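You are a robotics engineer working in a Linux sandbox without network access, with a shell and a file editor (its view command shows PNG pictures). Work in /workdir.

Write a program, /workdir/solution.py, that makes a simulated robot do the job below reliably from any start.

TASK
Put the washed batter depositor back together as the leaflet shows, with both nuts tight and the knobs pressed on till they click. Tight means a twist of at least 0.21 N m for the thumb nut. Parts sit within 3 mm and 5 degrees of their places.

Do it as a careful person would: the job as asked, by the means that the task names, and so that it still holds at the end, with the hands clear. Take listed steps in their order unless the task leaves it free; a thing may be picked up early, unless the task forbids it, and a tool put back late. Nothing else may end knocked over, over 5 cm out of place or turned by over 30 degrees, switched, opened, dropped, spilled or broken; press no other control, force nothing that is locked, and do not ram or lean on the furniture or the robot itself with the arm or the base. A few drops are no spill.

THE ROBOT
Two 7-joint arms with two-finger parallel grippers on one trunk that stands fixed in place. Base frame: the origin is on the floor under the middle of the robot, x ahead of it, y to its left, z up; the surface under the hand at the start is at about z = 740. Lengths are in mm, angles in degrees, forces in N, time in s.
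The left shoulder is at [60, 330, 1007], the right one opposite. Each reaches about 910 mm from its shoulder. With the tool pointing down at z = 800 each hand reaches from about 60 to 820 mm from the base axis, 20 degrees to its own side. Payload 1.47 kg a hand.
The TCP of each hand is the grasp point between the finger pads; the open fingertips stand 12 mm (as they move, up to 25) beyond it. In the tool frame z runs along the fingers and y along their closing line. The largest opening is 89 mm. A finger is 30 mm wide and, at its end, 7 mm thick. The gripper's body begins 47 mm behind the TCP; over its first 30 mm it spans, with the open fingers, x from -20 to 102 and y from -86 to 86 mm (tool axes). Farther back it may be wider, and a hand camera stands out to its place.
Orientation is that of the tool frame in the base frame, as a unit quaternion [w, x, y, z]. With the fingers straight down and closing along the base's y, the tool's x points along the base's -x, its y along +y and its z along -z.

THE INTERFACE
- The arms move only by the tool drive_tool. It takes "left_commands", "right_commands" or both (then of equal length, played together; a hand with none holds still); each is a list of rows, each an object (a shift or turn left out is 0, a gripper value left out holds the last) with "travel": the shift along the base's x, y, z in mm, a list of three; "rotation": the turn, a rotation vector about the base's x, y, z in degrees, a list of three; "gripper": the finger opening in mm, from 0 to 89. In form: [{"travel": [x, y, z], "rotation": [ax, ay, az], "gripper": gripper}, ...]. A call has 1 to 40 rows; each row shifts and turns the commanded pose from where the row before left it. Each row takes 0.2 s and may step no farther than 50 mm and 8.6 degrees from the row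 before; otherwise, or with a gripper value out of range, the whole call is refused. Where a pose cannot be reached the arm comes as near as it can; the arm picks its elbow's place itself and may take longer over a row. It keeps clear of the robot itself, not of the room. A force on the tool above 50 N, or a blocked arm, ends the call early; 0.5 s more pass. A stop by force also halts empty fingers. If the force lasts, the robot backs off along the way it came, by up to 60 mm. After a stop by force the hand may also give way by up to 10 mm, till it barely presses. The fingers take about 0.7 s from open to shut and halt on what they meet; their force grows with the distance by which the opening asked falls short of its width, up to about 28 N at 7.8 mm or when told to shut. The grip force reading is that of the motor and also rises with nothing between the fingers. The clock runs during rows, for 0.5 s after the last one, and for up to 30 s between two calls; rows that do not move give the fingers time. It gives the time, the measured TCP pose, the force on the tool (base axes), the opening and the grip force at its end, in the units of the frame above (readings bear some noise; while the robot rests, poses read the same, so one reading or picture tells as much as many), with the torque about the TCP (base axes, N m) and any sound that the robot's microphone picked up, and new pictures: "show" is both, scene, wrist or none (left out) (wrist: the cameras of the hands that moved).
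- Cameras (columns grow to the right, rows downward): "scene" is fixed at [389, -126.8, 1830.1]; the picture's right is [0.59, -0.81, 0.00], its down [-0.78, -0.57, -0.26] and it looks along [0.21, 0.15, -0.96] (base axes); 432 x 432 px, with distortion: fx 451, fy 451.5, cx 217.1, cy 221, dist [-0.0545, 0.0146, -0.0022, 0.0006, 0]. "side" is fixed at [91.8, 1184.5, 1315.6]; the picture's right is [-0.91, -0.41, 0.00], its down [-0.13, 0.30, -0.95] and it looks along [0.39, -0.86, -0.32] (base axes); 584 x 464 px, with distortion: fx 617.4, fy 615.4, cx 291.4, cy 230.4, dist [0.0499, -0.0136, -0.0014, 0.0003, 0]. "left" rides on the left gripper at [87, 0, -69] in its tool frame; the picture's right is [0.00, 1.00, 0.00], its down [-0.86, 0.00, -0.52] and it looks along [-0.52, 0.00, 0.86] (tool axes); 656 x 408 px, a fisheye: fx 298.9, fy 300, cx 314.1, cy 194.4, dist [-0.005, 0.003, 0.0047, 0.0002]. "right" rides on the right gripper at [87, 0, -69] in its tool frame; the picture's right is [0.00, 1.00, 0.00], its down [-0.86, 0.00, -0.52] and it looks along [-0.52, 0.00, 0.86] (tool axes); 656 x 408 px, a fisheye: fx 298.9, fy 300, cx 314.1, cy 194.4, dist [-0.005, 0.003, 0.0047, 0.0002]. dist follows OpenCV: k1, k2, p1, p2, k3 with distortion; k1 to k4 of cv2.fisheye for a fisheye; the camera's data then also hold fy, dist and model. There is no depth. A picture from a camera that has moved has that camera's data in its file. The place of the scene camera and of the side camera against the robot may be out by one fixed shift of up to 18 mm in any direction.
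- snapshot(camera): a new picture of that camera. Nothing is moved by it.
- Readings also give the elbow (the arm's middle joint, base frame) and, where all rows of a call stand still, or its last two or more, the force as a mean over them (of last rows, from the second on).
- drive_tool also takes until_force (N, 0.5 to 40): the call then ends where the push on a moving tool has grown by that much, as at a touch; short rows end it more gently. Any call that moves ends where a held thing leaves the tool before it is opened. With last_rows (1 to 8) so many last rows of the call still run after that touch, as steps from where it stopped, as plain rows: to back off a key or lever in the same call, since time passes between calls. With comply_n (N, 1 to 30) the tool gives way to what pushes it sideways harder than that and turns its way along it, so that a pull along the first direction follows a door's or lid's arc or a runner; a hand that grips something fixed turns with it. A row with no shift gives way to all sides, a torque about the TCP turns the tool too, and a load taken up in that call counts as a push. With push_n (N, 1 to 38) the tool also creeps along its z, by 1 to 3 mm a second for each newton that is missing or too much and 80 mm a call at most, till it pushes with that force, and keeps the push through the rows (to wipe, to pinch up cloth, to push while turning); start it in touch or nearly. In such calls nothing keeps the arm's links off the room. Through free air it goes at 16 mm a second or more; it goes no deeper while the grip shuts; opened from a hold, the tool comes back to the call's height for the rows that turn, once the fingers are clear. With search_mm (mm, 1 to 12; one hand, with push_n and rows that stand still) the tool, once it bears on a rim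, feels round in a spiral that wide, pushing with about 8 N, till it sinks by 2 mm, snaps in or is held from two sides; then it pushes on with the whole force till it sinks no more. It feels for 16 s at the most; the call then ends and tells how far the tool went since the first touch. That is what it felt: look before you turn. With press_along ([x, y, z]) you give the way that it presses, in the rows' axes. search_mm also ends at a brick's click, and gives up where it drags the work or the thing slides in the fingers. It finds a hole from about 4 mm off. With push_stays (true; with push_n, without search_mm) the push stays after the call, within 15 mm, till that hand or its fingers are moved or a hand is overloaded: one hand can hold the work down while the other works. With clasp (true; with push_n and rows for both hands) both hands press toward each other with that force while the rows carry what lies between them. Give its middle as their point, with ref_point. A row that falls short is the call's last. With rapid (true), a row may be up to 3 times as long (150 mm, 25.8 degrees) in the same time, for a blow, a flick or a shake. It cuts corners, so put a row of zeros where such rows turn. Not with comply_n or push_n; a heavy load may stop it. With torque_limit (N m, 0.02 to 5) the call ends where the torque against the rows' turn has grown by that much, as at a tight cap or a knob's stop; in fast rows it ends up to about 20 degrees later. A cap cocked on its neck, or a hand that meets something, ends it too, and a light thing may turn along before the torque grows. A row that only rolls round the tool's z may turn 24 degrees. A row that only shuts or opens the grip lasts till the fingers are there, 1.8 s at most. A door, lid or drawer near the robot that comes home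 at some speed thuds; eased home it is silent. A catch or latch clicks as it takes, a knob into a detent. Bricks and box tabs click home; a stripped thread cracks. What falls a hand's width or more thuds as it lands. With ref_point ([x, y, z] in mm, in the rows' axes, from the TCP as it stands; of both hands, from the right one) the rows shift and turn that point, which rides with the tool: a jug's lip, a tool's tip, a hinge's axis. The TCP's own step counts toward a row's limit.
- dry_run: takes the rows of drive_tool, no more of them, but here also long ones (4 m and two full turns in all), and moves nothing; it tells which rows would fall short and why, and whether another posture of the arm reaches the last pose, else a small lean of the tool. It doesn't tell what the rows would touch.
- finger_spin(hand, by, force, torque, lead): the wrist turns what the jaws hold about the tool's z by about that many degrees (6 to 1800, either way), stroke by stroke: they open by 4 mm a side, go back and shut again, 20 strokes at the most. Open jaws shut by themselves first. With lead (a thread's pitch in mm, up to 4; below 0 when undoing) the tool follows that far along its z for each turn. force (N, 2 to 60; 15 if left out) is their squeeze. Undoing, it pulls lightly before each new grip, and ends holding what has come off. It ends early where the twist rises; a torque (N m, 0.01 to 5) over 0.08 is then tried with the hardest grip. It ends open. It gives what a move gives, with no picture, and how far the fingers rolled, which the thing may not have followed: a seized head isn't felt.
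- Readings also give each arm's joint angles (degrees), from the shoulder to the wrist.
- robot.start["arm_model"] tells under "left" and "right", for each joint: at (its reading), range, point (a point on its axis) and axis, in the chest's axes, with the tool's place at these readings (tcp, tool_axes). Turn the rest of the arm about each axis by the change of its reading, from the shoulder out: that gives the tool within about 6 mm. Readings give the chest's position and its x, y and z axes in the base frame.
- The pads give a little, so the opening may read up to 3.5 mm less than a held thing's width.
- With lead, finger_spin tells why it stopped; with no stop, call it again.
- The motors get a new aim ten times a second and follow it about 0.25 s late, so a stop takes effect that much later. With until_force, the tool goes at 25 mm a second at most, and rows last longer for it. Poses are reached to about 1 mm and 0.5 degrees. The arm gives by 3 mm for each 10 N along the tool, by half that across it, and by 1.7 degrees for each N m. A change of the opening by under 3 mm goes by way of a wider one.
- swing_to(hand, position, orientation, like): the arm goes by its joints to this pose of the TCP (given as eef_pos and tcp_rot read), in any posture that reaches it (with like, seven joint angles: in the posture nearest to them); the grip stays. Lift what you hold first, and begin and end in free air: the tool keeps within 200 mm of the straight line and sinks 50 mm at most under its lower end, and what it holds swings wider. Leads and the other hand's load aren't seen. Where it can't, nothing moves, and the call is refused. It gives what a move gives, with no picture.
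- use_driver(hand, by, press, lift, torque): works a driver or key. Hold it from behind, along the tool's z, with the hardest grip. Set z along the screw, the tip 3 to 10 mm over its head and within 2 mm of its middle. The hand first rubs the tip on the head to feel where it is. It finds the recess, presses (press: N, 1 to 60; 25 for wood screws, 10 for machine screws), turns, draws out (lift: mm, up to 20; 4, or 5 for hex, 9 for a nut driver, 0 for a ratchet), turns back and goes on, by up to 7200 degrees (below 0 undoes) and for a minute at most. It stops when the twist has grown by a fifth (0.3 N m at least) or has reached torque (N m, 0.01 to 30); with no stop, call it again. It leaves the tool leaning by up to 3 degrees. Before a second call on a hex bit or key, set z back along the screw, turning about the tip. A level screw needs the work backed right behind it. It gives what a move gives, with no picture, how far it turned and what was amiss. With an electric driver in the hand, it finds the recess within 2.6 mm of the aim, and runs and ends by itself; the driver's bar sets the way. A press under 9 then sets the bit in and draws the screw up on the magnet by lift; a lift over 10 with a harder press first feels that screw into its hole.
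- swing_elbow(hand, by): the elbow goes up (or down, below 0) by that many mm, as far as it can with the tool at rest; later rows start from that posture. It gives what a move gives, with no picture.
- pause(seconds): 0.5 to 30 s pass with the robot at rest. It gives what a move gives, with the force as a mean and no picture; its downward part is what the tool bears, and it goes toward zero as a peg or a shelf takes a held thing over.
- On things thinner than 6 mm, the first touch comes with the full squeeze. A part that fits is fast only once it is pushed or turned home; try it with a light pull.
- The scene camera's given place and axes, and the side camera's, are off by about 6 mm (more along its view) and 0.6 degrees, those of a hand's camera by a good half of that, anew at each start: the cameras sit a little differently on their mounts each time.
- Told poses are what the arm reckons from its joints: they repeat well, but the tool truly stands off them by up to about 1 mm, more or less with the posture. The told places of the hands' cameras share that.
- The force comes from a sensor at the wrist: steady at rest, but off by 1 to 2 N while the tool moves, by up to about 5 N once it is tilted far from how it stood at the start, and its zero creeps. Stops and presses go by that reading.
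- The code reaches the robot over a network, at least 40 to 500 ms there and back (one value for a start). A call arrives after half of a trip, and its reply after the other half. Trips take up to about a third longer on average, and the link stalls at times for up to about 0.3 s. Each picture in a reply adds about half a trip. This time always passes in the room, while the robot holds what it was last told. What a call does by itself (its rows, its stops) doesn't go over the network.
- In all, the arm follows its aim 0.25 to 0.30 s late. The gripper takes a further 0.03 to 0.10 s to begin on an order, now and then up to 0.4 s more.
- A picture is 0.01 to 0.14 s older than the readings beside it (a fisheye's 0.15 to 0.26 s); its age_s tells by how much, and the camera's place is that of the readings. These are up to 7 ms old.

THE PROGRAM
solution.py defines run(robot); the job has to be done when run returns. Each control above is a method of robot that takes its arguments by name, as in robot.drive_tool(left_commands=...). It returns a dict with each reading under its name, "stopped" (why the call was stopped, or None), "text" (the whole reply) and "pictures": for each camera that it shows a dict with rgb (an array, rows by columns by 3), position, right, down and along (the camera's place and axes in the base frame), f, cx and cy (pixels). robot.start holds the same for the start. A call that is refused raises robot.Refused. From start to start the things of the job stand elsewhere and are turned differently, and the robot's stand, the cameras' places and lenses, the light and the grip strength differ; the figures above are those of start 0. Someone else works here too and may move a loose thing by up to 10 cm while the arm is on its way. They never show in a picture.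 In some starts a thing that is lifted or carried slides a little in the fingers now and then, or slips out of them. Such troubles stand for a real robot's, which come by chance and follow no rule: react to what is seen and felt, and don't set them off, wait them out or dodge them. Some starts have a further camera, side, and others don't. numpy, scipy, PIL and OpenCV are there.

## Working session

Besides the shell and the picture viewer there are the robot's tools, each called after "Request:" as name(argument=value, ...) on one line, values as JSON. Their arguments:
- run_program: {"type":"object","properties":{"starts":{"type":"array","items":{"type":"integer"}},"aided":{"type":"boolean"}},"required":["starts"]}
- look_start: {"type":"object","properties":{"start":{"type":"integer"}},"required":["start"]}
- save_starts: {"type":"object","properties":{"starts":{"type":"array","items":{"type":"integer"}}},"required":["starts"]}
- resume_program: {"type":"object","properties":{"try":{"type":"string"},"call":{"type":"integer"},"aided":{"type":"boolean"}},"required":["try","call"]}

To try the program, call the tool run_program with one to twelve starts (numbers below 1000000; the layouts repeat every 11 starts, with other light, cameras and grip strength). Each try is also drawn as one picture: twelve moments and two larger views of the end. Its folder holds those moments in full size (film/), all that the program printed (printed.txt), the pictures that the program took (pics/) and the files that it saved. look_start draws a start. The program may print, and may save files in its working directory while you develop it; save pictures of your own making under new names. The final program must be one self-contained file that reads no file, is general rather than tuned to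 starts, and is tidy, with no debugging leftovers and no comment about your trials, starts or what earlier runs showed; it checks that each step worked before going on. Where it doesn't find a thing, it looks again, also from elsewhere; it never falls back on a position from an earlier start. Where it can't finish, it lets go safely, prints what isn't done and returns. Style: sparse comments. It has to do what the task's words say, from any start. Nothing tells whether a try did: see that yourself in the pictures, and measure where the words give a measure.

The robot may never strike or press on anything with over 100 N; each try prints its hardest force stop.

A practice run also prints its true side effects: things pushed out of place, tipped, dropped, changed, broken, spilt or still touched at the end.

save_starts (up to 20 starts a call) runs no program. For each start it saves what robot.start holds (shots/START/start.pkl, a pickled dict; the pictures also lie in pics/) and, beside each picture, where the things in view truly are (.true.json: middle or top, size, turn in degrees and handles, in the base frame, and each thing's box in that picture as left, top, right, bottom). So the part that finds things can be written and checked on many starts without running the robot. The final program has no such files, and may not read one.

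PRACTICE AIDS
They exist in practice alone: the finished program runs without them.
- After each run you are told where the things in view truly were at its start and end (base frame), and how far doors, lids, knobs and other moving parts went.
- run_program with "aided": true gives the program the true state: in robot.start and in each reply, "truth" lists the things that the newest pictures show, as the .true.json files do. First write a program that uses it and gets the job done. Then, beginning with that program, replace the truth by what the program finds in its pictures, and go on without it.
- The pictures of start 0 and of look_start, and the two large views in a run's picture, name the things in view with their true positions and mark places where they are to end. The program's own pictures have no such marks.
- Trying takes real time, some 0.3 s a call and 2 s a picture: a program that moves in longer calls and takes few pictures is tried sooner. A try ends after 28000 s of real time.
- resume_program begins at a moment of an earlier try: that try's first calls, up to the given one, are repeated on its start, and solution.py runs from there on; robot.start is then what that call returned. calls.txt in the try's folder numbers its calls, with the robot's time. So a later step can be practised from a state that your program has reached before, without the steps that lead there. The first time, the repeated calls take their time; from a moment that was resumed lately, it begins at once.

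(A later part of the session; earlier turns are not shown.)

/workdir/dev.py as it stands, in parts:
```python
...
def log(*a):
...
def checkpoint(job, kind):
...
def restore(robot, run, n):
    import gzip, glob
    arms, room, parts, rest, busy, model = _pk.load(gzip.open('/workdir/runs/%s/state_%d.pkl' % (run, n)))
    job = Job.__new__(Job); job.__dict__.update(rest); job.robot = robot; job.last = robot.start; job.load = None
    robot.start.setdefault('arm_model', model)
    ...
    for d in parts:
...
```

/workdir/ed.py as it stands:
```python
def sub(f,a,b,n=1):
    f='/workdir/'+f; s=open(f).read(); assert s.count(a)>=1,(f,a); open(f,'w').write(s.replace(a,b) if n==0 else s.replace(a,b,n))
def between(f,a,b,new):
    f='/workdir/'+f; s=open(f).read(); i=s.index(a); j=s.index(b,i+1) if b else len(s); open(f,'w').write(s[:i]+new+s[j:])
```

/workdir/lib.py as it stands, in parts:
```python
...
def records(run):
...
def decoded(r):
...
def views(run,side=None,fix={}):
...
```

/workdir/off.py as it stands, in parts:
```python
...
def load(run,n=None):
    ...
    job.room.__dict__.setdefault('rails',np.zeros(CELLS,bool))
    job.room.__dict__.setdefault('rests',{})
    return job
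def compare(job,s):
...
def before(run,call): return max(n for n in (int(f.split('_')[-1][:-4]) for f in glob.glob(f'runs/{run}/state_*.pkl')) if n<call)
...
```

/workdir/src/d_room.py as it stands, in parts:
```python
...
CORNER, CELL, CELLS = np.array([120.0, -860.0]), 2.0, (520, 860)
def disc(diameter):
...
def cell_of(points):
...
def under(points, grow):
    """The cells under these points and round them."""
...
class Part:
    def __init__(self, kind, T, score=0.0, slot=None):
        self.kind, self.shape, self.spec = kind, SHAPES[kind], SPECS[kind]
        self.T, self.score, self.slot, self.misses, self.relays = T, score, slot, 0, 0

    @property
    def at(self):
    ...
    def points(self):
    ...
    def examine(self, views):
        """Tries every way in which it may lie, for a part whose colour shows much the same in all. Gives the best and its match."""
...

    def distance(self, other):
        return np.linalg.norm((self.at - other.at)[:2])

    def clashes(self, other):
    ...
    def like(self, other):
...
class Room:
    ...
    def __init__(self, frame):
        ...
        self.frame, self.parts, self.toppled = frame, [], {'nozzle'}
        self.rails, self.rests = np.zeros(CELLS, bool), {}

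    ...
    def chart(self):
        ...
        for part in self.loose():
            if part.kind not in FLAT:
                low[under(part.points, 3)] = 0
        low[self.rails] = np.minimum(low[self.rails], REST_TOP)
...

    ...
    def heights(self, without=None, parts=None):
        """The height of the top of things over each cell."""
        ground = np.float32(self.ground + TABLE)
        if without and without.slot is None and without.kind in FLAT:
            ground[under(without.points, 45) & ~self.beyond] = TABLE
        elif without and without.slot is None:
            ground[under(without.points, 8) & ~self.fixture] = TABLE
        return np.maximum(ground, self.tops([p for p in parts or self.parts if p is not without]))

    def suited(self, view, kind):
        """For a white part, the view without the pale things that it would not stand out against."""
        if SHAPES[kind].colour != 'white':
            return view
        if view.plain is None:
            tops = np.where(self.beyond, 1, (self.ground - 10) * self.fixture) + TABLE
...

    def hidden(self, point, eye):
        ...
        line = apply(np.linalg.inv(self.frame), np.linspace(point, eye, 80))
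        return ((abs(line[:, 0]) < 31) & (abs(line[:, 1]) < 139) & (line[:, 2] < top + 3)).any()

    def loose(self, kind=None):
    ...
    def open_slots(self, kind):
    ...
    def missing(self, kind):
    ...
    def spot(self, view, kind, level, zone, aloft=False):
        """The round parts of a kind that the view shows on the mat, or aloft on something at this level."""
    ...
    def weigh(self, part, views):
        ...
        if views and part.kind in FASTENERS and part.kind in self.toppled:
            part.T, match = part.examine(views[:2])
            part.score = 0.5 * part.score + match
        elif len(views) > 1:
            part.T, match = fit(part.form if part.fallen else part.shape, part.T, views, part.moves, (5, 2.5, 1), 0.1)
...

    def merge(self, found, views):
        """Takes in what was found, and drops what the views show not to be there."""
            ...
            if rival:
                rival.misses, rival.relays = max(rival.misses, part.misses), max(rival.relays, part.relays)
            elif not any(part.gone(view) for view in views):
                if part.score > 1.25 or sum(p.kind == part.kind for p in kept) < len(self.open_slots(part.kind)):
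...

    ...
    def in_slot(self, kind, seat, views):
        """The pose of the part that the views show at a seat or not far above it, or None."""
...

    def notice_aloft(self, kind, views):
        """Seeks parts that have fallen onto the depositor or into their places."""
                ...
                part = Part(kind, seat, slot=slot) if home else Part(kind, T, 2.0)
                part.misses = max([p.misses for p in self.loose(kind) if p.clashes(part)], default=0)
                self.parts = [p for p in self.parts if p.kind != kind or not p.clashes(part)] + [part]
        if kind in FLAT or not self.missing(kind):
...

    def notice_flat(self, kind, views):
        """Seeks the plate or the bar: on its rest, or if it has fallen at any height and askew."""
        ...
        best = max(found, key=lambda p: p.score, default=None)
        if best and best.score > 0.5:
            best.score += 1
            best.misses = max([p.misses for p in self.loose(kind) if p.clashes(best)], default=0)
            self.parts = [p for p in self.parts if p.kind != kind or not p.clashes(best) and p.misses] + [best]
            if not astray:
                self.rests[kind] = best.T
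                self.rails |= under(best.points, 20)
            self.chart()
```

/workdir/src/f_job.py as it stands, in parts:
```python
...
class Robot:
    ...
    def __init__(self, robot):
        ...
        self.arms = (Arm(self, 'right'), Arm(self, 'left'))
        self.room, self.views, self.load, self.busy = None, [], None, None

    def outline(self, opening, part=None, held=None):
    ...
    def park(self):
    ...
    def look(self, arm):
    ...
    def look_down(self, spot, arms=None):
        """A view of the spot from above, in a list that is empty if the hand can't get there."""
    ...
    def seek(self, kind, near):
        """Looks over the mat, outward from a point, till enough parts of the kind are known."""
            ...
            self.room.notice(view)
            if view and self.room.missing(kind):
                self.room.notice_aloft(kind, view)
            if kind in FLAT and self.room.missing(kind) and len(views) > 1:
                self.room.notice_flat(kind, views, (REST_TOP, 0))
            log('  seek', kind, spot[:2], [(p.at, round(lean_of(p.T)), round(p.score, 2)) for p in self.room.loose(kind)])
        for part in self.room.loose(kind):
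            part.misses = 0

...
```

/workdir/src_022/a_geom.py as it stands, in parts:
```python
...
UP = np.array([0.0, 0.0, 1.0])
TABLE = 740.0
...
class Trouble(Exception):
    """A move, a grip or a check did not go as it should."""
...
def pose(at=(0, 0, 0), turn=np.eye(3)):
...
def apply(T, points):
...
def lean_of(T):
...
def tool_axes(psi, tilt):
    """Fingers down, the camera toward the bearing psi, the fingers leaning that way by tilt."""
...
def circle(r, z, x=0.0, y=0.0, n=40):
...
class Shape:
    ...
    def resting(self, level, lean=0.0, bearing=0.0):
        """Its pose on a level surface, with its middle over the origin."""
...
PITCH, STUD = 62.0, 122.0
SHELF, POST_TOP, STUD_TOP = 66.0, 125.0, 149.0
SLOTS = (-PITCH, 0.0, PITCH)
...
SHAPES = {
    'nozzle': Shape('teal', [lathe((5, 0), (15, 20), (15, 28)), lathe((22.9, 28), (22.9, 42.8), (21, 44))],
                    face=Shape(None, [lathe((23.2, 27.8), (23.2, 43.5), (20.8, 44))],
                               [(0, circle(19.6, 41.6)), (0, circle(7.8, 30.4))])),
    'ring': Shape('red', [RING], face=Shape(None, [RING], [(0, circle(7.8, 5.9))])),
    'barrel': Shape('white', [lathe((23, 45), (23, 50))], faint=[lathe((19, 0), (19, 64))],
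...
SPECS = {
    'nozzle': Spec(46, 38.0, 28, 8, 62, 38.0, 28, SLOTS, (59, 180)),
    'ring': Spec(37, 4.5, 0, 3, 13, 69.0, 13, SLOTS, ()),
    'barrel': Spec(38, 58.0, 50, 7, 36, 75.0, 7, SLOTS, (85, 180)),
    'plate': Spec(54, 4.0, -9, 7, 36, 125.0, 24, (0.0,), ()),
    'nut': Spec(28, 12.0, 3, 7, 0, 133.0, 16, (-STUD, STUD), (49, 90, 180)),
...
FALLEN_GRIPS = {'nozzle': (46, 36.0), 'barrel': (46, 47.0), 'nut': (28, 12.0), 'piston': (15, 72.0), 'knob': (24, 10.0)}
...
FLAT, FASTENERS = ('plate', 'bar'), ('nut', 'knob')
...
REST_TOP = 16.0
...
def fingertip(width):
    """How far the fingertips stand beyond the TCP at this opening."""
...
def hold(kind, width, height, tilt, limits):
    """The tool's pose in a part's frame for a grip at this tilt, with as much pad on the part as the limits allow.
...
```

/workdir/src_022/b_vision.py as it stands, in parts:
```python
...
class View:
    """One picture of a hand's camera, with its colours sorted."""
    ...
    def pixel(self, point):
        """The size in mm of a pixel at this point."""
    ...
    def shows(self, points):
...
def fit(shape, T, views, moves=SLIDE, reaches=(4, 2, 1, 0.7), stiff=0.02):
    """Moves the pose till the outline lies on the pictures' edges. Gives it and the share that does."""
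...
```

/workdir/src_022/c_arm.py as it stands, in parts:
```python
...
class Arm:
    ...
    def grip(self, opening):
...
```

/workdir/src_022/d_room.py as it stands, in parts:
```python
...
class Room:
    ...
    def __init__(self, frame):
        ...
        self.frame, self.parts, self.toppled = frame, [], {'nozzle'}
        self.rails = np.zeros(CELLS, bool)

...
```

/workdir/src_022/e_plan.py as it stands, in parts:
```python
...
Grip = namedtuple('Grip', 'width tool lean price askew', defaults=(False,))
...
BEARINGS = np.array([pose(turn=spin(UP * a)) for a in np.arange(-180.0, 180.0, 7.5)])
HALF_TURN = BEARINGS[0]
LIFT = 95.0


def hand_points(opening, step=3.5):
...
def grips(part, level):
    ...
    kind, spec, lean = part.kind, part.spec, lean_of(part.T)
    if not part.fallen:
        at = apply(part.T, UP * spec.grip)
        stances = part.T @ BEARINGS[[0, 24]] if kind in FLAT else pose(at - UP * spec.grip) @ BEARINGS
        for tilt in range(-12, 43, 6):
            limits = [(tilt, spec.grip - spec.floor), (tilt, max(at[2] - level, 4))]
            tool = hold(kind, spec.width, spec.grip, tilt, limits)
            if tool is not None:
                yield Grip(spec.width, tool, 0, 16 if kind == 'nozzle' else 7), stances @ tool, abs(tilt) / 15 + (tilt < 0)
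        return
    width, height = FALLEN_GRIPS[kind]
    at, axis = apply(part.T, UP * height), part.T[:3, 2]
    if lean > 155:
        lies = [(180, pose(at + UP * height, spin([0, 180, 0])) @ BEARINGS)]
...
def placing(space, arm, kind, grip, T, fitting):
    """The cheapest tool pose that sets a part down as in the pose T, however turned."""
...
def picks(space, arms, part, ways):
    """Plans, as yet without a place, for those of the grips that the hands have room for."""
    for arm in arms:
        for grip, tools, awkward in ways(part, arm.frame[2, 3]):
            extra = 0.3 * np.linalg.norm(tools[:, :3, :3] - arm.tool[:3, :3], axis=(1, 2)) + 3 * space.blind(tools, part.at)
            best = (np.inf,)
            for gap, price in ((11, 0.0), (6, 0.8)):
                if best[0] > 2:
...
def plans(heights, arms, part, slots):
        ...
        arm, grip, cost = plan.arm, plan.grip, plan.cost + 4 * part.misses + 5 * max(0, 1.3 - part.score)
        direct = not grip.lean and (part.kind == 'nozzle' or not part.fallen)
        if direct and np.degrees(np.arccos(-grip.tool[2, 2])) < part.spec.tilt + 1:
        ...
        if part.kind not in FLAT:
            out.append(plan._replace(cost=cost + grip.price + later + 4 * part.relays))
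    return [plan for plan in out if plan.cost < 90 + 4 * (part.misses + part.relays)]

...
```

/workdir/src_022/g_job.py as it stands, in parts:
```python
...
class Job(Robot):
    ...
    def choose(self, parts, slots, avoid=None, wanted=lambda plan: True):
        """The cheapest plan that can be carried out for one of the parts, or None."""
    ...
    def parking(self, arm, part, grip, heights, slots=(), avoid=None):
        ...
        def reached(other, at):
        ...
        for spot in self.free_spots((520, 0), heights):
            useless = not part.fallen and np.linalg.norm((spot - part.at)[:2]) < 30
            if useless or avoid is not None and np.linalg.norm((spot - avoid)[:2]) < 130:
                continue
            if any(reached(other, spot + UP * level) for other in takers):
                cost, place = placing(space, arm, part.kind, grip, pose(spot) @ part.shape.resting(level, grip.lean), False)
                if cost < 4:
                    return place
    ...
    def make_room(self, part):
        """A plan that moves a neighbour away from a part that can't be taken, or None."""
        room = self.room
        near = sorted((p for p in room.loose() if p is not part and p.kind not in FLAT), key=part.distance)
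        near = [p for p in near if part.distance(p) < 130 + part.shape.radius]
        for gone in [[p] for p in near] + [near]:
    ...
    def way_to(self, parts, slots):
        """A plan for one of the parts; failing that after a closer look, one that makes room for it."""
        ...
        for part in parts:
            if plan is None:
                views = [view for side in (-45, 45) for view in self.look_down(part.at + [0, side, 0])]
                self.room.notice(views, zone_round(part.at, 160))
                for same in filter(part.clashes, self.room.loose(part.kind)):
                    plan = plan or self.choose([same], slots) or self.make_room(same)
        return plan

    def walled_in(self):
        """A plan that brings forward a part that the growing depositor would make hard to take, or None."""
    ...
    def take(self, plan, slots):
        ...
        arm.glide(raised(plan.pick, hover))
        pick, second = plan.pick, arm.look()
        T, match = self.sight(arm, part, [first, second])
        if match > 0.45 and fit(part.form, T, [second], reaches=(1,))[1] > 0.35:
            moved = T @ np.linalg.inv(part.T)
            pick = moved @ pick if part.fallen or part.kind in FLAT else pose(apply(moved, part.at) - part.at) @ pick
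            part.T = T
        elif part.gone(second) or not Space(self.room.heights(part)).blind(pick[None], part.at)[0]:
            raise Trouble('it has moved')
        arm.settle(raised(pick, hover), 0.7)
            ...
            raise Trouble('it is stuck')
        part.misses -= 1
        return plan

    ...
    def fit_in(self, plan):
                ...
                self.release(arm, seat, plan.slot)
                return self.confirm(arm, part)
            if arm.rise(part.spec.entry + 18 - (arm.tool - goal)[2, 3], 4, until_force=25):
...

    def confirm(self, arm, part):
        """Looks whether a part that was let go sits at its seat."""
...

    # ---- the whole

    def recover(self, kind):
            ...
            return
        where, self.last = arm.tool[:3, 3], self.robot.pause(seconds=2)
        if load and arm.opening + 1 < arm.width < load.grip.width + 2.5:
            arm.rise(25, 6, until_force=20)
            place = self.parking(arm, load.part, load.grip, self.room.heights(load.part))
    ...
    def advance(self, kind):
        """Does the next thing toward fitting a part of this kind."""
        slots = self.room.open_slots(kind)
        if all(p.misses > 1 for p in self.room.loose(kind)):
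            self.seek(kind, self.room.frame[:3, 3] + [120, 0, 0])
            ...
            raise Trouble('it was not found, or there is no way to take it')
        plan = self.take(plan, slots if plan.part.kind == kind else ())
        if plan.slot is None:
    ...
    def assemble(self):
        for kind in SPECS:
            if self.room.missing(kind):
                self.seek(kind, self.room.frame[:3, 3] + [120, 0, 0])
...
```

```bash
cd /workdir && cat > w24.py <<'E'
from off import *
for run,ns in (('022_start49',(385,387)),('022_start54',(461,467,474)),('022_start46',None)):
    R=records(run)
    if ns is None: ns=[i for i,r in enumerate(R) if i>369 and i<470 and 'show' in r[1]]
    job=load(run,before(run,ns[0])); fx={a.side:a.fix for a in job.arms}; room=job.room
    def V(n):
        r=decoded(R[n][2]); side=[c for c in r['pictures']][0]; return View(r['pictures'][side],r[side+'_width'],fx[side])
    for n in ns:
        v=V(n)
        if run!='022_start46':
          for s in SLOTS:
            print(run,n,s,end=' '); seat=room.frame@pose((0,s,75)); room.in_slot('barrel',seat,[v])
            T,m=fit(SHAPES['barrel'].face,seat,[v],np.eye(6)[:5],(5,3,1.5,.7),.3); print('      free',apply(T,[0,0,47])-apply(seat,[0,0,47]),lean_of(T).round(1),round(m,2))
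        elif v.pixel(np.array([633,278,812]))<1.1 and v.shows(np.array([[633,278,812.]]))[0]:
            room.toppled.add('barrel')
            t=time.time();print(n,round(v.pixel(np.array([633,278,812])),2),[(p.at.round(),round(lean_of(p.T)),round(p.score,2)) for p in room.spot(v,'barrel',785,(560,800,240,340),True)][:5],round(time.time()-t,1))
print(np.unique(room.ground[room.fixture&~room.beyond],return_counts=True))
E
python3 w24.py | sed 's/np.float64//g;s/array//g' | cut -c1-260
```

```text
022_start49 385 -62.0   in slot barrel [-0.44  0.21  0.94] 0.3185840707964602 0.47980392156862745
      free [-1.15  0.11 -0.23] 0.9 0.35
022_start49 385 0.0   in slot barrel [ 1.   -1.1   0.26] 1.0 1.0
      free [  2.3    2.25 -14.63] 3.5 0.55
022_start49 385 62.0   in slot barrel [0.69 0.08 0.44] 0.8679245283018868 0.8713725490196078
      free [0.73 0.08 0.59] 0.8 0.87
022_start49 387 -62.0   in slot barrel [ 0.21 -0.07  1.01] 0.13274336283185842 0.17823529411764705
      free [ 2.08 -1.95  3.62] 4.2 0.19
022_start49 387 0.0   in slot barrel [ 0.51 -0.36  2.63] 0.7876106194690266 0.9027450980392157
      free [ 1.39 -1.13 -0.  ] 1.0 0.8
022_start49 387 62.0   in slot barrel [ 0.87 -0.28  0.13] 0.8230088495575221 0.9304901960784313
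      free [ 1.1  -0.29 -0.25] 3.2 0.91
022_start54 461 -62.0   in slot barrel [ 0.27  2.07 -1.23] 0.3274336283185841 0.6752941176470588
      free [ 0.62  3.18 -4.81] 1.6 0.42
022_start54 461 0.0   in slot barrel [-1.55  0.33  1.87] 0.8053097345132744 0.9731372549019609
      free [ 0.58  0.87 -4.73] 1.6 0.34
022_start54 461 62.0   in slot barrel [-1.68  0.04  2.8 ] 0.9047619047619048 0.6606862745098039
      free [-1.82  0.5   1.29] 1.0 0.89
022_start54 467 -62.0   in slot barrel [-0.68  0.6   2.84] 0.1415929203539823 0.6238235294117647
      free [-0.78  4.14  0.63] 1.9 0.59
022_start54 467 0.0   in slot barrel [-0.21  0.14 -0.92] 0.5575221238938053 0.9162745098039216
      free [-0.26  0.18  0.23] 7.1 0.67
022_start54 467 62.0   in slot barrel [ 0.54 -0.21  3.24] 0.8484848484848485 0.445
      free [1.5  1.4  0.25] 2.7 0.85
022_start54 474 -62.0   in slot barrel [ 0.51 -0.18  1.39] 0.336283185840708 0.6331372549019607
      free [-1.54  5.64  1.25] 4.9 0.54
022_start54 474 0.0   in slot barrel [-0.89  0.16 -1.9 ] 0.8141592920353983 0.8828431372549019
      free [-1.59  0.7  -0.32] 1.8 0.81
022_start54 474 62.0   in slot barrel [-0.89  0.25 -2.04] 0.8761061946902655 0.9264705882352942
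      free [-1.63  0.37 -0.18] 3.1 0.91
374 1.07 [] 0.8
386 0.93 [(([631., 279., 832.]), 0, (1.58)), (([579., 277., 808.]), 84, (1.13)), (([558., 300., 808.]), 83, (1.12))] 1.7
399 1.05 [(([634., 278., 832.]), 0, (1.54)), (([626., 272., 808.]), 76, (1.21)), (([762., 300., 808.]), 94, (1.36)), (([625., 272., 808.]), 76, (1.17)), (([743., 277., 808.]), 83, (1.16))] 1.3
401 1.0 [(([632., 275., 832.]), 0, (1.41)), (([640., 286., 808.]), 73, (1.11)), (([632., 289., 808.]), 93, (1.11)), (([642., 286., 808.]), 103, (1.12)), (([637., 280., 808.]), 75, (1.14))] 1.4
403 0.89 [(([633., 278., 832.]), 0, (1.45)), (([567., 289., 808.]), 80, (1.19)), (([727., 269., 808.]), 83, (1.13)), (([587., 269., 808.]), 84, (1.14))] 1.9
405 0.94 [(([633., 279., 832.]), 0, (1.42)), (([745., 298., 808.]), 80, (1.15)), (([574., 298., 808.]), 95, (1.1))] 1.9
408 0.97 [(([633., 279., 832.]), 0, (1.42)), (([746., 297., 808.]), 80, (1.11))] 1.8
411 0.89 [(([633., 277., 832.]), 0, (1.44)), (([568., 288., 808.]), 79, (1.23)), (([727., 307., 808.]), 88, (1.14)), (([586., 307., 808.]), 88, (1.12)), (([587., 268., 808.]), 84, (1.12))] 1.9
413 0.94 [(([632., 279., 832.]), 0, (1.39)), (([740., 297., 808.]), 93, (1.14)), (([587., 317., 808.]), 94, (1.12))] 1.5
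416 0.97 [(([633., 279., 832.]), 0, (1.46)), (([746., 298., 808.]), 80, (1.11))] 1.6
419 0.89 [(([633., 277., 832.]), 0, (1.43)), (([567., 288., 808.]), 79, (1.26)), (([746., 288., 808.]), 77, (1.15)), (([727., 307., 808.]), 88, (1.13)), (([727., 269., 808.]), 83, (1.1))] 1.9
421 0.94 [(([633., 279., 832.]), 0, (1.43)), (([587., 316., 808.]), 93, (1.14))] 1.9
424 0.97 [(([633., 279., 832.]), 0, (1.39)), (([746., 297., 808.]), 79, (1.14))] 1.9
427 0.89 [(([633., 277., 832.]), 0, (1.43)), (([567., 288., 808.]), 78, (1.23)), (([728., 269., 808.]), 84, (1.13)), (([726., 307., 808.]), 87, (1.11)), (([587., 269., 808.]), 84, (1.1))] 2.0
429 0.94 [(([633., 279., 832.]), 0, (1.44)), (([740., 298., 808.]), 93, (1.11)), (([730., 317., 808.]), 93, (1.13))] 2.0
432 0.97 [(([633., 279., 832.]), 0, (1.41)), (([747., 298., 808.]), 77, (1.19))] 1.9
435 0.89 [(([633., 277., 832.]), 0, (1.46)), (([570., 288., 808.]), 90, (1.17)), (([727., 307., 808.]), 87, (1.1)), (([587., 307., 808.]), 88, (1.15)), (([727., 268., 808.]), 84, (1.2))] 2.0
437 0.94 [(([633., 279., 832.]), 0, (1.41)), (([572., 298., 808.]), 96, (1.13))] 2.1
440 0.97 [(([633., 279., 832.]), 0, (1.47))] 1.7
443 0.89 [(([633., 277., 832.]), 0, (1.43)), (([568., 288., 808.]), 80, (1.18)), (([586., 307., 808.]), 87, (1.15)), (([587., 268., 808.]), 84, (1.14)), (([636., 307., 808.]), 87, (1.13))] 1.8
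445 0.94 [(([633., 279., 832.]), 0, (1.39)), (([574., 297., 808.]), 93, (1.11)), (([586., 317., 808.]), 93, (1.12))] 1.8
448 0.97 [(([633., 279., 832.]), 0, (1.46)), (([748., 298., 808.]), 76, (1.19))] 1.8
451 0.89 [(([633., 277., 832.]), 0, (1.43)), (([568., 288., 808.]), 80, (1.18)), (([727., 307., 808.]), 87, (1.1)), (([727., 268., 808.]), 84, (1.17)), (([587., 268., 808.]), 84, (1.17))] 1.9
453 0.94 [(([633., 279., 832.]), 0, (1.43))] 2.0
456 0.97 [(([633., 279., 832.]), 0, (1.43))] 1.9
459 0.89 [(([633., 277., 832.]), 0, (1.5)), (([568., 288., 808.]), 81, (1.16)), (([747., 288., 808.]), 76, (1.11)), (([727., 268., 808.]), 84, (1.14)), (([587., 268., 808.]), 84, (1.16))] 2.0
461 0.94 [(([633., 279., 832.]), 0, (1.34)), (([741., 297., 808.]), 93, (1.12)), (([587., 316., 808.]), 93, (1.11))] 1.7
464 0.97 [(([633., 279., 832.]), 0, (1.41)), (([746., 297., 808.]), 80, (1.12))] 1.6
(([ 0., 15., 16., 30., 45., 60.], dtype=float32), ([2104,  786, 3017,  524, 1126, 1132]))
```

```bash
cd /workdir && diff -r src src_022 | grep -c '^[<>]' && python3 - <<'E'
from ed import *
D='src/d_room.py'
sub(D,"        self.T, self.score, self.slot, self.misses, self.relays = T, score, slot, 0, 0\n",
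"        self.T, self.score, self.slot = T, score, slot\n        self.misses, self.relays, self.tried = 0, 0, ()\n")
sub(D,"    def distance(self, other):",'''    def succeed(self, others):
        """Takes over what was learnt under earlier entries for the same thing."""
        for other in filter(self.clashes, others):
            self.misses, self.relays = max(self.misses, other.misses), max(self.relays, other.relays)
            self.tried = max(self.tried, other.tried, key=len)

    def distance(self, other):''')
sub(D,"        self.rails, self.rests = np.zeros(CELLS, bool), {}","        self.rails = np.zeros(CELLS, bool)")
sub(D,'''        if without and without.slot is None and without.kind in FLAT:
            ground[under(without.points, 45) & ~self.beyond] = TABLE
        elif without and without.slot is None:
            ground[under(without.points, 8) & ~self.fixture] = TABLE
''','''        if without and without.slot is None:
            near, foot = under(without.points, 45) & ~self.beyond, without.points[:, 2].min()
            if without.kind in FLAT:
                ground[near & (self.rails | ~self.fixture)] = TABLE
            else:
                ground[under(without.points, 8) & ~self.fixture] = TABLE
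            if foot > TABLE + 10 and self.ground[cell_of(without.at)]:
                ground[near] = np.minimum(ground[near], foot - 5)
''')
sub(D,"        return ((abs(line[:, 0]) < 31) & (abs(line[:, 1]) < 139) & (line[:, 2] < top + 3)).any()",
"        within = (abs(line[:, 0]) < 31) & (abs(line[:, 1]) < 139) & (line[:, 2] < top + 3)\n        return within.any() and not (within[0] and line[0, 2] > SHELF)")
sub(D,"            part.T, match = part.examine(views[:2])\n            part.score = 0.5 * part.score + match\n",
"            part.T, match = part.examine(views[:2])\n            part.score = 0.5 * part.score + match + 0.2\n")
sub(D,"                rival.misses, rival.relays = max(rival.misses, part.misses), max(rival.relays, part.relays)\n","                rival.succeed([part])\n")
sub(D,"                part.misses = max([p.misses for p in self.loose(kind) if p.clashes(part)], default=0)\n","                part.succeed(self.loose(kind))\n")
between(D,"    def notice_aloft(","    def notice_flat(",'''    def notice_seated(self, kind, views):
        """Seeks parts that have fallen into their places, or nearly so."""
        for slot in self.open_slots(kind):
            seat = self.frame @ pose((0, slot, SPECS[kind].seat))
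            T = self.in_slot(kind, seat, views)
            if T is not None:
                home = abs((T - seat)[2, 3]) < 2.5 and kind not in FASTENERS
                part = Part(kind, seat, slot=slot) if home else Part(kind, T, 2.0)
                part.succeed(self.loose(kind))
                self.parts = [p for p in self.parts if p.kind != kind or not p.clashes(part)] + [part]

    def notice_aloft(self, kind, view):
        """Seeks round parts that have fallen onto the depositor or onto something else."""
        fitted, found = [p for p in self.parts if p.slot is not None], []
        tops = np.maximum(self.tops(fitted + [p for p in self.loose() if p.kind in FLAT]), TABLE + self.ground * self.fixture * ~self.beyond)
        near = under(circle(240, 0, *view.eye[:2]), 0) & (tops > TABLE + 10)
        for level in np.unique(np.rint(tops[near] / 3) * 3):
            top = cv2.morphologyEx(np.uint8(near & (abs(tops - level) < 2)), cv2.MORPH_OPEN, disc(5))
            if top.any():
                spread, cells = cv2.dilate(top, disc(8)), np.argwhere(top) * CELL + CORNER
                zone = np.column_stack([cells.min(0) - 20, cells.max(0) + 20]).ravel()
                found += [part for part in self.spot(view, kind, np.median(tops[top > 0]), zone, True)
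                          if spread[cell_of(part.at)] and part.score > 1.38 and not any(part.clashes(p) and part.like(p) for p in fitted)]
        self.merge(found, [view])

''')
sub(D,'''        if best and best.score > 0.5:
            best.score += 1
            best.misses = max([p.misses for p in self.loose(kind) if p.clashes(best)], default=0)
''','''        if best and best.score > (0.6 if astray else 0.5):
            best.score += 1
            best.succeed(self.loose(kind))
            best.relays = max(best.relays, int(astray))
''')
sub(D,"                self.rests[kind] = best.T\n","")

P='src/e_plan.py'
between(P,"    if not part.fallen:\n        at = apply(part.T, UP * spec.grip)","    width, height = FALLEN_GRIPS",'''    if not part.fallen:
        at = apply(part.T, UP * spec.grip)
        stances = part.T @ BEARINGS[[0, 24]] if kind in FLAT else pose(at - UP * spec.grip) @ BEARINGS
        astray = kind in FLAT and part.relays + part.misses > 0
        for tilt in range(-12, 43, 6):
            room = 4 if astray or kind not in FLAT and part.T[2, 3] > level + 10 and spec.grip < 10 else max(at[2] - level, 4)
            tool = hold(kind, spec.width, spec.grip, tilt, [(tilt, spec.grip - spec.floor), (tilt, room)])
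            for along in () if tool is None else np.arange(-3, 4) * part.shape.radius / 4.7 if astray else [0]:
                shifted, price = pose((0, along, 0)) @ tool, {'nozzle': 16, 'plate': 30, 'bar': 30}.get(kind, 7)
                yield Grip(spec.width, shifted, 0, price), stances @ shifted, abs(tilt) / 15 + (tilt < 0) + (along / 30) ** 2
        return
''')
sub(P,"            room = 4 if astray or kind not in FLAT and part.T[2, 3] > level + 10 and spec.grip < 10 else max(at[2] - level, 4)\n            tool = hold(kind, spec.width, spec.grip, tilt, [(tilt, spec.grip - spec.floor), (tilt, room)])\n",
"            tool = hold(kind, spec.width, spec.grip, tilt, [(tilt, spec.grip - spec.floor), (tilt, 4 if astray else max(at[2] - level, 4))])\n")
sub(P,"            best = (np.inf,)\n","            for T in part.tried:\n                extra += 6 * (np.linalg.norm(tools - T, axis=1) @ [30, 30, 30, 1] < 25)\n            best = (np.inf,)\n")
sub(P,"        if part.kind not in FLAT:\n            out.append(plan._replace(cost=cost + grip.price + later + 4 * part.relays))","        out.append(plan._replace(cost=cost + grip.price + later + 4 * part.relays))")
sub(P,"    return [plan for plan in out if plan.cost < 90 + 4 * (part.misses + part.relays)]","    return [plan for plan in out if plan.cost < 90 + 4 * (part.misses + part.relays)]")

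F='src/f_job.py'
sub(F,'''            if view and self.room.missing(kind):
                self.room.notice_aloft(kind, view)
            if kind in FLAT and self.room.missing(kind) and len(views) > 1:
                self.room.notice_flat(kind, views, (REST_TOP, 0))
''','''            if view and self.room.missing(kind):
                self.room.toppled.add(kind)
                self.room.notice_seated(kind, view)
            if view and self.room.missing(kind):
                self.room.notice_flat(kind, views) if kind in FLAT else self.room.notice_aloft(kind, view[0])
''')
sub(F,"        self.room, self.views, self.load, self.busy = None, [], None, None\n","        self.room, self.views, self.load, self.busy, self.shaken = None, [], None, None, False\n")
sub('off.py',"    job.room.__dict__.setdefault('rests',{})\n","")
sub('dev.py',"job.robot = robot; job.last = robot.start; job.load = None","job.robot = robot; job.last = robot.start; job.load = None; job.__dict__.setdefault('shaken', False)")
E
grep -n "def level\|level" src/e_plan.py | head -20
```

```text
70
73:def grips(part, level):
81:            tool = hold(kind, spec.width, spec.grip, tilt, [(tilt, spec.grip - spec.floor), (tilt, 4 if astray else max(at[2] - level, 4))])
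101:                tool = hold(kind, width, height, own, [(tilt, at[2] - level), (then, room)]) if -50 < then < 81 else None
107:def catches(part, level):
120:                tip[2] = max(tip[2], level + 1.5 + 15.3 * abs(R[2, 0]))
214:    They run straight and level; or low, so that a load that slips does not fall far."""
```

```bash
cd /workdir && python3 - <<'E'
from ed import *
D='src/d_room.py'
between(D,'        """The height of the top of things over each cell."""',"    def suited(",'''        """The height of the top of things over each cell, leaving out one part and what it lies on."""
        ground, tops = np.float32(self.ground + TABLE), self.tops([p for p in parts or self.parts if p is not without])
        if without and without.slot is None:
            near, foot = under(without.points, 45) & ~self.beyond, without.points[:, 2].min()
            ground[near & (self.rails | ~self.fixture) if without.kind in FLAT else under(without.points, 8) & ~self.fixture] = TABLE
            if foot > TABLE + 5:
                tops[near & (tops < foot + 3) & (tops > foot - 5)] = foot - 5
                if self.ground[cell_of(without.at)]:
                    ground[near] = np.minimum(ground[near], foot - 5)
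        return np.maximum(ground, tops)

''')
P='src/e_plan.py'
sub(P,"    for arm in arms:\n        for grip, tools, awkward in ways(part, arm.frame[2, 3]):","    foot = part.points[:, 2].min()\n    for arm in arms:\n        for grip, tools, awkward in ways(part, foot if part.fallen and foot > TABLE + 5 else arm.frame[2, 3]):")

G='src/g_job.py'
sub(G,'''            if any(reached(other, spot + UP * level) for other in takers):
                cost, place = placing(space, arm, part.kind, grip, pose(spot) @ part.shape.resting(level, grip.lean), False)
''','''            T = pose(spot) @ part.shape.resting(level, grip.lean)
            if heights[under(apply(T, part.shape.all_points), 12)].max() < TABLE + 1 and any(reached(a, spot + UP * level) for a in takers):
                cost, place = placing(space, arm, part.kind, grip, T, False)
''')
sub(G,"useless = not part.fallen and np.linalg.norm((spot - part.at)[:2]) < 30","useless = not part.fallen and np.linalg.norm(spot + UP * part.at[2] - part.at) < 30")
sub(G,"useless = not part.fallen and np.linalg.norm(spot + UP * part.at[2] - part.at) < 30","useless = not part.fallen and np.linalg.norm((spot - part.at)[:2]) < 30")
sub(G,"near = sorted((p for p in room.loose() if p is not part and p.kind not in FLAT), key=part.distance)\n        near = [p for p in near if part.distance(p) < 130 + part.shape.radius]",
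"near = sorted((p for p in room.loose() if p is not part and (p.kind not in FLAT or p.relays)), key=part.distance)\n        near = [p for p in near if part.distance(p) < 110 + part.shape.radius + p.shape.radius]")
sub(G,'''                for same in filter(part.clashes, self.room.loose(part.kind)):
                    plan = plan or self.choose([same], slots) or self.make_room(same)
''','''                for same in filter(part.clashes, self.room.loose(part.kind)):
                    plan = plan or self.choose([same], slots) or self.make_room(same)
                    same.misses += 2 * (plan is None)
''')
sub(G,'''        pick, second = plan.pick, arm.look()
''','''        pick, second = plan.pick, arm.look()
        if part.kind in FASTENERS and part.kind in self.room.toppled:
            T, match = part.examine([second, first])
            if match > 0.4 and abs(lean_of(T) - lean_of(part.T)) > 60:
                part.T, part.score = T, 2.0
                raise Trouble('it lies another way up')
        part.tried += (pick,)
''')
sub(G,"        part.misses -= 1\n        return plan","        part.misses, part.tried = part.misses - 1, ()\n        return plan")
between(G,"    def confirm(self, arm, part):","    # ---- the whole",'''    def confirm(self, part, views, within=2.5):
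        """Looks whether a part sits at its seat, and takes it off the list if it does not."""
        def home(views):
            T = self.room.in_slot(part.kind, part.T, views) if views else None
            return T is not None and abs((T - part.T)[2, 3]) < within

        if not home(views) and not home(self.look_down(part.at)):
            self.room.parts.remove(part)
            self.room.toppled.add(part.kind)
            raise Trouble('it does not sit in its place')

    def review(self):
        """The barrels stand loose till the plate is on, so they are looked at again after a mishap among them."""
        barrels = [p for p in self.room.parts if p.kind == 'barrel' and p.slot is not None]
        views = self.look_down(self.room.frame[:3, 3]) if barrels else []
        for part in barrels:
            self.confirm(part, views, 4.5)
        self.shaken = False

''')
sub(G,"                return self.confirm(arm, part)","                return self.confirm(part, [arm.look()])")
sub(G,'''        where, self.last = arm.tool[:3, 3], self.robot.pause(seconds=2)
''','''        where, self.last = arm.tool[:3, 3], self.robot.pause(seconds=2)
        self.shaken |= np.linalg.norm((where - self.room.frame[:3, 3])[:2]) < 300 and bool(self.room.open_slots('plate'))
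''')
between(G,"        slots = self.room.open_slots(kind)\n        if all(","        if plan is None:\n            raise Trouble('it was not found",'''        room, slots = self.room, self.room.open_slots(kind)
        atop = [p for p in room.loose('plate') if p.points[:, 2].max() > TABLE + SHELF and p.misses < 4]
        if self.shaken and not atop:
            return self.review()
        if all(p.misses > 1 for p in room.loose(kind)):
            self.seek(kind, room.frame[:3, 3] + [120, 0, 0])
            if room.open_slots(kind) != slots:
                return
        plan = self.way_to(atop, ()) if atop else self.walled_in() if len(slots) == len(SPECS[kind].slots) else None
        plan = plan or self.way_to(room.loose(kind), slots)
''')
sub(G,"        plan = self.take(plan, slots if plan.part.kind == kind else ())","        plan = self.take(plan, slots if plan.part.kind == kind and not self.shaken else ())")
between(G,"        for kind in SPECS:\n            tries = 0",None,'''        tries = dict.fromkeys(SPECS, 0)
        while kind := next((kind for kind in SPECS if self.room.open_slots(kind)), None):
            tries[kind] += 1
            if tries[kind] > 14 + 4 * len(SPECS[kind].slots):
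                raise Trouble(f'a {kind} could not be fitted')
            checkpoint(self, kind)
            try:
                self.advance(kind)
            except Trouble as trouble:
                log('TROUBLE', trouble)
                for _ in range(3):
                    try:
                        self.recover(kind)
                        break
                    except Trouble as again:
                        log('TROUBLE again', again)
        self.park()
''')
E
sed -n '/def recover/,$p' src/g_job.py; cat runs/022_start44/calls.txt | sed -n 398,404p | cut -c1-200; for s in 44 46 47 49 50 52 54; do ls runs/022_start$s | grep state_ | sed 's/state_//;s/.pkl//' | sort -n | tr '\n' ' '; echo; done
```

```text
    def recover(self, kind):
        """Gets the hand free and empty after trouble, and looks at what is there now."""
        arm, load = self.busy, self.load
        if arm is None:
            return
        where, self.last = arm.tool[:3, 3], self.robot.pause(seconds=2)
        self.shaken |= np.linalg.norm((where - self.room.frame[:3, 3])[:2]) < 300 and bool(self.room.open_slots('plate'))
        if load and arm.opening + 1 < arm.width < load.grip.width + 2.5:
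            arm.rise(25, 6, until_force=20)
            place = self.parking(arm, load.part, load.grip, self.room.heights(load.part))
            if place is not None:
                return self.set_down(arm, place)
        if load:
            self.load = None
            self.room.parts.remove(load.part)
            self.room.toppled.add(load.part.kind)
        if arm.width < 80:
            arm.grip(arm.width + 8)
        arm.rise(np.clip(TABLE + 160 - where[2], 10, 90), until_force=15)
        self.room.notice([self.look(arm)], zone_round(where, 200))
        self.seek(load.part.kind if load else kind, where)

    def advance(self, kind):
        """Does the next thing toward fitting a part of this kind."""
        room, slots = self.room, self.room.open_slots(kind)
        atop = [p for p in room.loose('plate') if p.points[:, 2].max() > TABLE + SHELF and p.misses < 4]
        if self.shaken and not atop:
            return self.review()
        if all(p.misses > 1 for p in room.loose(kind)):
            self.seek(kind, room.frame[:3, 3] + [120, 0, 0])
            if room.open_slots(kind) != slots:
                return
        plan = self.way_to(atop, ()) if atop else self.walled_in() if len(slots) == len(SPECS[kind].slots) else None
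        plan = plan or self.way_to(room.loose(kind), slots)
        if plan is None:
            raise Trouble('it was not found, or there is no way to take it')
        plan = self.take(plan, slots if plan.part.kind == kind and not self.shaken else ())
        if plan.slot is None:
            self.set_down(plan.arm, plan.place)
        else:
            self.fit_in(plan)

    def assemble(self):
        for kind in SPECS:
            if self.room.missing(kind):
                self.seek(kind, self.room.frame[:3, 3] + [120, 0, 0])
        tries = dict.fromkeys(SPECS, 0)
        while kind := next((kind for kind in SPECS if self.room.open_slots(kind)), None):
            tries[kind] += 1
            if tries[kind] > 14 + 4 * len(SPECS[kind].slots):
                raise Trouble(f'a {kind} could not be fitted')
            checkpoint(self, kind)
            try:
                self.advance(kind)
            except Trouble as trouble:
                log('TROUBLE', trouble)
                for _ in range(3):
                    try:
                        self.recover(kind)
                        break
                    except Trouble as again:
                        log('TROUBLE again', again)
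        self.park()
398 801.2 s drive_tool
399 803.6 s drive_tool
400 805.6 s drive_tool
401 810.6 s drive_tool
402 813.4 s pause
403 814.6 s drive_tool
404 815.8 s drive_tool
69 94 119 147 179 205 225 251 279 302 318 334 360 385 465 602 734 866 999 
71 89 114 139 150 177 203 231 263 282 303 320 345 369 401 408 416 424 432 440 448 456 464 482 489 506 
70 92 109 117 143 170 199 229 258 282 300 327 350 375 398 429 436 444 452 460 468 476 484 492 500 508 516 
68 99 122 146 171 196 221 241 260 283 308 331 359 387 401 414 427 440 453 466 479 492 505 518 531 
68 90 116 144 172 202 234 245 274 293 319 347 364 384 409 427 443 474 493 516 553 581 605 623 644 669 692 704 745 787 817 849 881 943 956 997 1074 1088 
66 91 109 130 150 183 207 231 251 282 309 335 359 375 394 421 446 468 499 530 564 588 649 711 773 814 821 829 837 845 853 861 869 
67 86 104 122 149 173 201 230 250 276 312 334 353 381 410 436 486 494 558 568 632 642 709 719 783 793 857 867 
```

```bash
cd /workdir && cat > w23.py <<'E'
from off import *
for run,kind,ns in (('022_start44','plate',(411,)),('022_start49','plate',(385,)),('022_start54','plate',(461,)),('022_start50','bar',(690,)),('022_start46','barrel',(403,)),('022_start52','nut',(588,)),('022_start47','barrel',())):
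    job=load(run,before(run,(ns or [430])[0]+1)); fx={a.side:a.fix for a in job.arms}; R=records(run); room=job.room
    def V(n):
        r=decoded(R[n][2]); side=[c for c in r['pictures']][0]; return View(r['pictures'][side],r[side+'_width'],fx[side])
    vs=[V(n) for n in ns]; room.toppled.add(kind); print(run)
    room.parts=[p for p in room.parts if p.kind!=kind or p.slot is not None]; t=time.time()
    if kind in FLAT: room.notice_flat(kind,vs)
    elif ns: room.notice_aloft(kind,vs[0])
    else: room.parts.append(Part('barrel',pose((315,-180,0))@SHAPES['barrel'].resting(740,85,40),1.5))
    print('   ',round(time.time()-t),[(p.at,lean_of(p.T).round(),round(p.score,2)) for p in room.loose(kind)])
    for slots in (room.open_slots(kind),()):
        t=time.time(); plan=job.choose(room.loose(kind),slots); print('   ',round(time.time()-t),plan and plan.grip.tool[:3,3])
E
python3 w23.py | sed 's/np.float64//g;s/array//g' | cut -c1-200
```

```text
022_start44
flat [((0.79), ([679.32,  19.91, 884.94]), ([ 5.3,  5.3, -0.7])), ((0.69), ([679.31,  19.9 , 884.99]), ([  8.4,  -8.4, 179. ])), ((0.51), ([679.32,  19.92, 884.92]), ([ 5.3,  5.3, -0.7])), ((0.33), ([
    4 [(([679.32,  19.91, 884.94]), (7.0), (1.79))]
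plan plate [679.32  19.91 884.94] 7 left 3.26559195836051 [-90.42  30.69] 65 0.0 [-90.06  36.  ] 0 
    1 [-0.  -2.2 28.3]
plan plate [679.32  19.91 884.94] 7 left 37.06559195836051 [-90.42  30.69] 65 None [-90.  36.] 0 [430.  292.2]
    1 [-0.  -2.2 28.3]
022_start49
flat [((0.9), ([604.89,  42.39, 759.29]), ([-5.1,  1.2, 10.3])), ((0.9), ([604.88,  42.41, 759.28]), ([-5.1,  1.2, 10.3])), ((0.89), ([604.88,  42.41, 759.27]), ([-5.1,  1.2, 10.3])), ((0.61), ([604.8
    4 [(([604.89,  42.39, 759.29]), (5.0), (1.9))]
    1 None
    1 None
022_start54
flat [((0.96), ([674.17, -13.87, 892.45]), ([ -8.3,   8.6, 144.1])), ((0.96), ([674.17, -13.87, 892.45]), ([ -8.3,   8.6, 144.1])), ((0.96), ([674.17, -13.87, 892.45]), ([ -8.3,   8.6, 144.1])), ((0.3
    4 [(([674.17, -13.87, 892.45]), (9.0), (1.96))]
plan plate [674.17 -13.87 892.45] 9 left 2.278026798247251 [-125.23    4.26] 65 0.0 [90.  0.] 0 
    1 [ 0.   29.92 23.45]
plan plate [674.17 -13.87 892.45] 9 right 35.79661314186927 [54.77  7.74] 65 None [90. 12.] 0 [410.    63.47]
    1 [ 0.    3.47 26.15]
022_start50
flat [((0.77), ([ 621.7 , -357.42,  761.02]), ([ -0.7,   1.8, 101.3])), ((0.77), ([ 621.71, -357.41,  760.95]), ([ -0.7,   1.7, 101.3])), ((0.75), ([ 621.7 , -357.42,  760.83]), ([ -0.9,   1.8, 101.3]
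    5 [(([ 621.7 , -357.42,  761.02]), (2.0), (1.77))]
plan bar [ 621.7  -357.42  761.02] 2 right 1.6139250758418853 [11.36 11.16] 35 0.0 [90.06 12.  ] 0 
    1 [ 0.    2.85 29.06]
plan bar [ 621.7  -357.42  761.02] 2 right 34.44858572581066 [11.36 -0.84] 35 None [90.  0.] 0 [520.   0.]
    0 [ 0.    0.   26.41]
022_start46
    10 []
    0 None
    0 None
022_start52
    1 [(([662.51, -60.22, 882.08]), (180.0), (1.6))]
plan nut [662.51 -60.22 882.08] 180 left 27.67239052757798 [ 7.5 48. ] 39 None [-157.5  -28. ] -104 [520.62 -53.36]
    0 [ 10.64   0.   -11.71]
plan nut [662.51 -60.22 882.08] 180 left 26.715562102115523 [ 7.5 48. ] 39 None [-157.5  -28. ] -104 [520.62 -53.36]
    0 [ 10.64   0.   -11.71]
022_start47
    0 [(([ 315.  , -180.  ,  763.13]), (85.0), 1.5)]
plan barrel [ 315.   -180.    763.13] 85 right 10.871090455728952 [ 40. -30.] 57 None [60. 55.] 0 [ 513.38 -101.47]
    0 [-13.25   0.    56.28]
plan barrel [ 315.   -180.    763.13] 85 right 10.871090455728952 [ 40. -30.] 57 None [60. 55.] 0 [ 513.38 -101.47]
    0 [-13.25   0.    56.28]
```

```bash
cd /workdir && python3 - <<'E'
from ed import *
P='src/e_plan.py'
between(P,"        astray = kind in FLAT and part.relays","    width, height = FALLEN_GRIPS",'''        astray, price = kind in FLAT and part.relays + part.misses > 0, 30 if kind in FLAT else 16 if kind == 'nozzle' else 7
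        for tilt in range(-12, 43, 6):
            tool = hold(kind, spec.width, spec.grip, tilt, [(tilt, spec.grip - spec.floor), (tilt, 4 if astray else max(at[2] - level, 4))])
            for along in () if tool is None else np.arange(-3, 4) * part.shape.radius / 4.7 if astray else [0]:
                shifted = pose((0, along, 0)) @ tool
                yield Grip(spec.width, shifted, 0, price), stances @ shifted, abs(tilt) / 15 + (tilt < 0) + (along / 30) ** 2
        for along in (-PITCH / 2, PITCH / 2) if astray and kind == 'plate' else ():
            tool = pose((0, along, 1.5 + fingertip(WEB)), tool_axes(0, 0))
            yield Grip(WEB, tool, 0, price, True), stances @ tool, 4
        return
''')
sub(P,"LIFT = 95.0\n","LIFT = 95.0\nWEB = 38.0  # the plate's width between fingers set into two of its holes\n")
sub(P,"direct = not grip.lean and (part.kind == 'nozzle' or not part.fallen)","direct = not grip.lean and not grip.askew and (part.kind == 'nozzle' or not part.fallen)")
E
cat > w25.py <<'E'
from off import *
run='022_start46'; job=load(run,401); room=job.room; fx={a.side:a.fix for a in job.arms}; R=records(run)
def V(n):
    r=decoded(R[n][2]); side=[c for c in r['pictures']][0]; return View(r['pictures'][side],r[side+'_width'],fx[side])
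g=room.ground; i0,j0=cell_of([560,260]); print(np.int32(g[i0:i0+120:5,j0:j0+40:2]))
for n in (386,399,403):
  v=V(n)
  for lv in (770,780,785,800): print(n,lv,[(p.at.round(),round(lean_of(p.T)),round(p.score,2)) for p in room.spot(v,'barrel',lv,(560,800,240,340),True)][:3])
E
python3 w25.py | sed 's/np.float64//g;s/array//g' | cut -c1-200; python3 w23.py | sed 's/np.float64//g;s/array//g' | cut -c1-200 | sed -n 8,14p
```

```text
[[ 0 45 45 45 45 45 45 45 45 45 45 45 45 45  0  0  0  0  0  0]
 [ 0 45 45 45 60 60 60 60 60 60 60 45 45 45  0  0  0  0  0  0]
 [ 0 45 45 45 45 30 30 30 30 30 30 15 45 45  0  0  0  0  0  0]
 [ 0 15 15 15 15 30 30 30 30 30 15 15 15 15  0  0  0  0  0  0]
 [ 0 15 45 15 15 30 30 30 30 30 15 15 15 15  0  0  0  0  0  0]
 [ 0 45 45 45 45 45 30 30  0  0  0  0  0  0  0  0  0  0  0  0]
 [ 0 45 45 45 30  0  0  0  0  0  0  0  0  0  0  0  0  0  0  0]
 [ 0  0  0  0  0  0  0  0  0  0  0  0  0  0  0  0  0  0  0  0]
 [ 0 45 45 45  0  0  0  0  0  0  0  0  0  0  0  0  0  0  0  0]
 [ 0 30 45 30 30 15  0  0  0  0  0  0  0  0  0  0  0  0  0  0]
 [ 0 15 15 15 15 15 30  0  0  0  0  0  0  0  0  0  0  0  0  0]
 [ 0 45 45 45 15 30 30 30 30  0  0  0  0  0  0  0  0  0  0  0]
 [ 0 45 45 60 60 60 60 60 60 60 60 45  0  0  0  0  0  0  0  0]
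 [ 0 45 45 60 60 60 60 60 60 60 60 45 45 45  0  0  0  0  0  0]
 [ 0 45 45 45 45 45 45 45 60 60 45 45 45 45  0  0  0  0  0  0]
 [ 0 45 45 45 45 45 45 45 30 30 30 45 45 45  0  0  0  0  0  0]
 [ 0 30 30 30 30 30 30 30 30 30 30 15 15 15  0  0  0  0  0  0]
 [ 0 15 15 15 15 30 30 30 30 30 45 15 15 15  0  0  0  0  0  0]
 [ 0 45 45 60 60 60 60 60 60 60 60 45 45 45  0  0  0  0  0  0]
 [ 0 45 45 45 60 60 60 60 60 60 60 60 45 45  0  0  0  0  0  0]
 [ 0 30 45 45 45 45 45 45 45 45 45 45 45 45  0  0  0  0  0  0]
 [ 0  0 15 15 15 30 30 15 30 30 15 15 15 15  0  0  0  0  0  0]
 [ 0  0  0  0  0  0  0  0  0  0  0  0  0  0  0  0  0  0  0  0]
 [ 0  0  0  0  0  0  0  0  0  0  0  0  0  0  0  0  0  0  0  0]]
386 770 [(([577., 273., 793.]), 85, (1.11)), (([639., 262., 793.]), 68, (1.1)), (([731., 313., 793.]), 90, (1.14))]
386 780 [(([632., 278., 828.]), 0, (1.63)), (([722., 314., 803.]), 90, (1.12))]
386 785 [(([631., 279., 832.]), 0, (1.58)), (([579., 277., 808.]), 84, (1.13)), (([558., 300., 808.]), 83, (1.12))]
386 800 [(([634., 276., 816.]), 180, (1.34)), (([560., 301., 823.]), 84, (1.19))]
399 770 [(([619., 267., 793.]), 79, (1.12)), (([627., 275., 818.]), 0, (1.25)), (([618., 266., 793.]), 76, (1.1))]
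399 780 [(([623., 271., 803.]), 78, (1.25)), (([632., 277., 828.]), 0, (1.49)), (([762., 299., 803.]), 94, (1.33))]
399 785 [(([634., 278., 832.]), 0, (1.54)), (([626., 272., 808.]), 76, (1.21)), (([762., 300., 808.]), 94, (1.36))]
399 800 [(([763., 299., 823.]), 92, (1.28)), (([632., 276., 823.]), 73, (1.34)), (([627., 275., 816.]), 180, (1.26))]
403 770 [(([733., 268., 793.]), 83, (1.11))]
403 780 [(([632., 277., 828.]), 0, (1.43)), (([564., 288., 803.]), 76, (1.13)), (([585., 308., 803.]), 88, (1.11))]
403 785 [(([633., 278., 832.]), 0, (1.45)), (([567., 289., 808.]), 80, (1.19)), (([727., 269., 808.]), 83, (1.13))]
403 800 [(([573., 289., 823.]), 82, (1.13)), (([591., 269., 823.]), 85, (1.21)), (([591., 306., 823.]), 87, (1.17))]
022_start49
flat [((0.9), ([604.89,  42.39, 759.29]), ([-5.1,  1.2, 10.3])), ((0.9), ([604.88,  42.41, 759.28]), ([-5.1,  1.2, 10.3])), ((0.89), ([604.88,  42.41, 759.27]), ([-5.1,  1.2, 10.3])), ((0.61), ([604.8
    4 [(([604.89,  42.39, 759.29]), (5.0), (1.9))]
    1 None
    1 None
022_start54
flat [((0.96), ([674.17, -13.87, 892.45]), ([ -8.3,   8.6, 144.1])), ((0.96), ([674.17, -13.87, 892.45]), ([ -8.3,   8.6, 144.1])), ((0.96), ([674.17, -13.87, 892.45]), ([ -8.3,   8.6, 144.1])), ((0.3
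```

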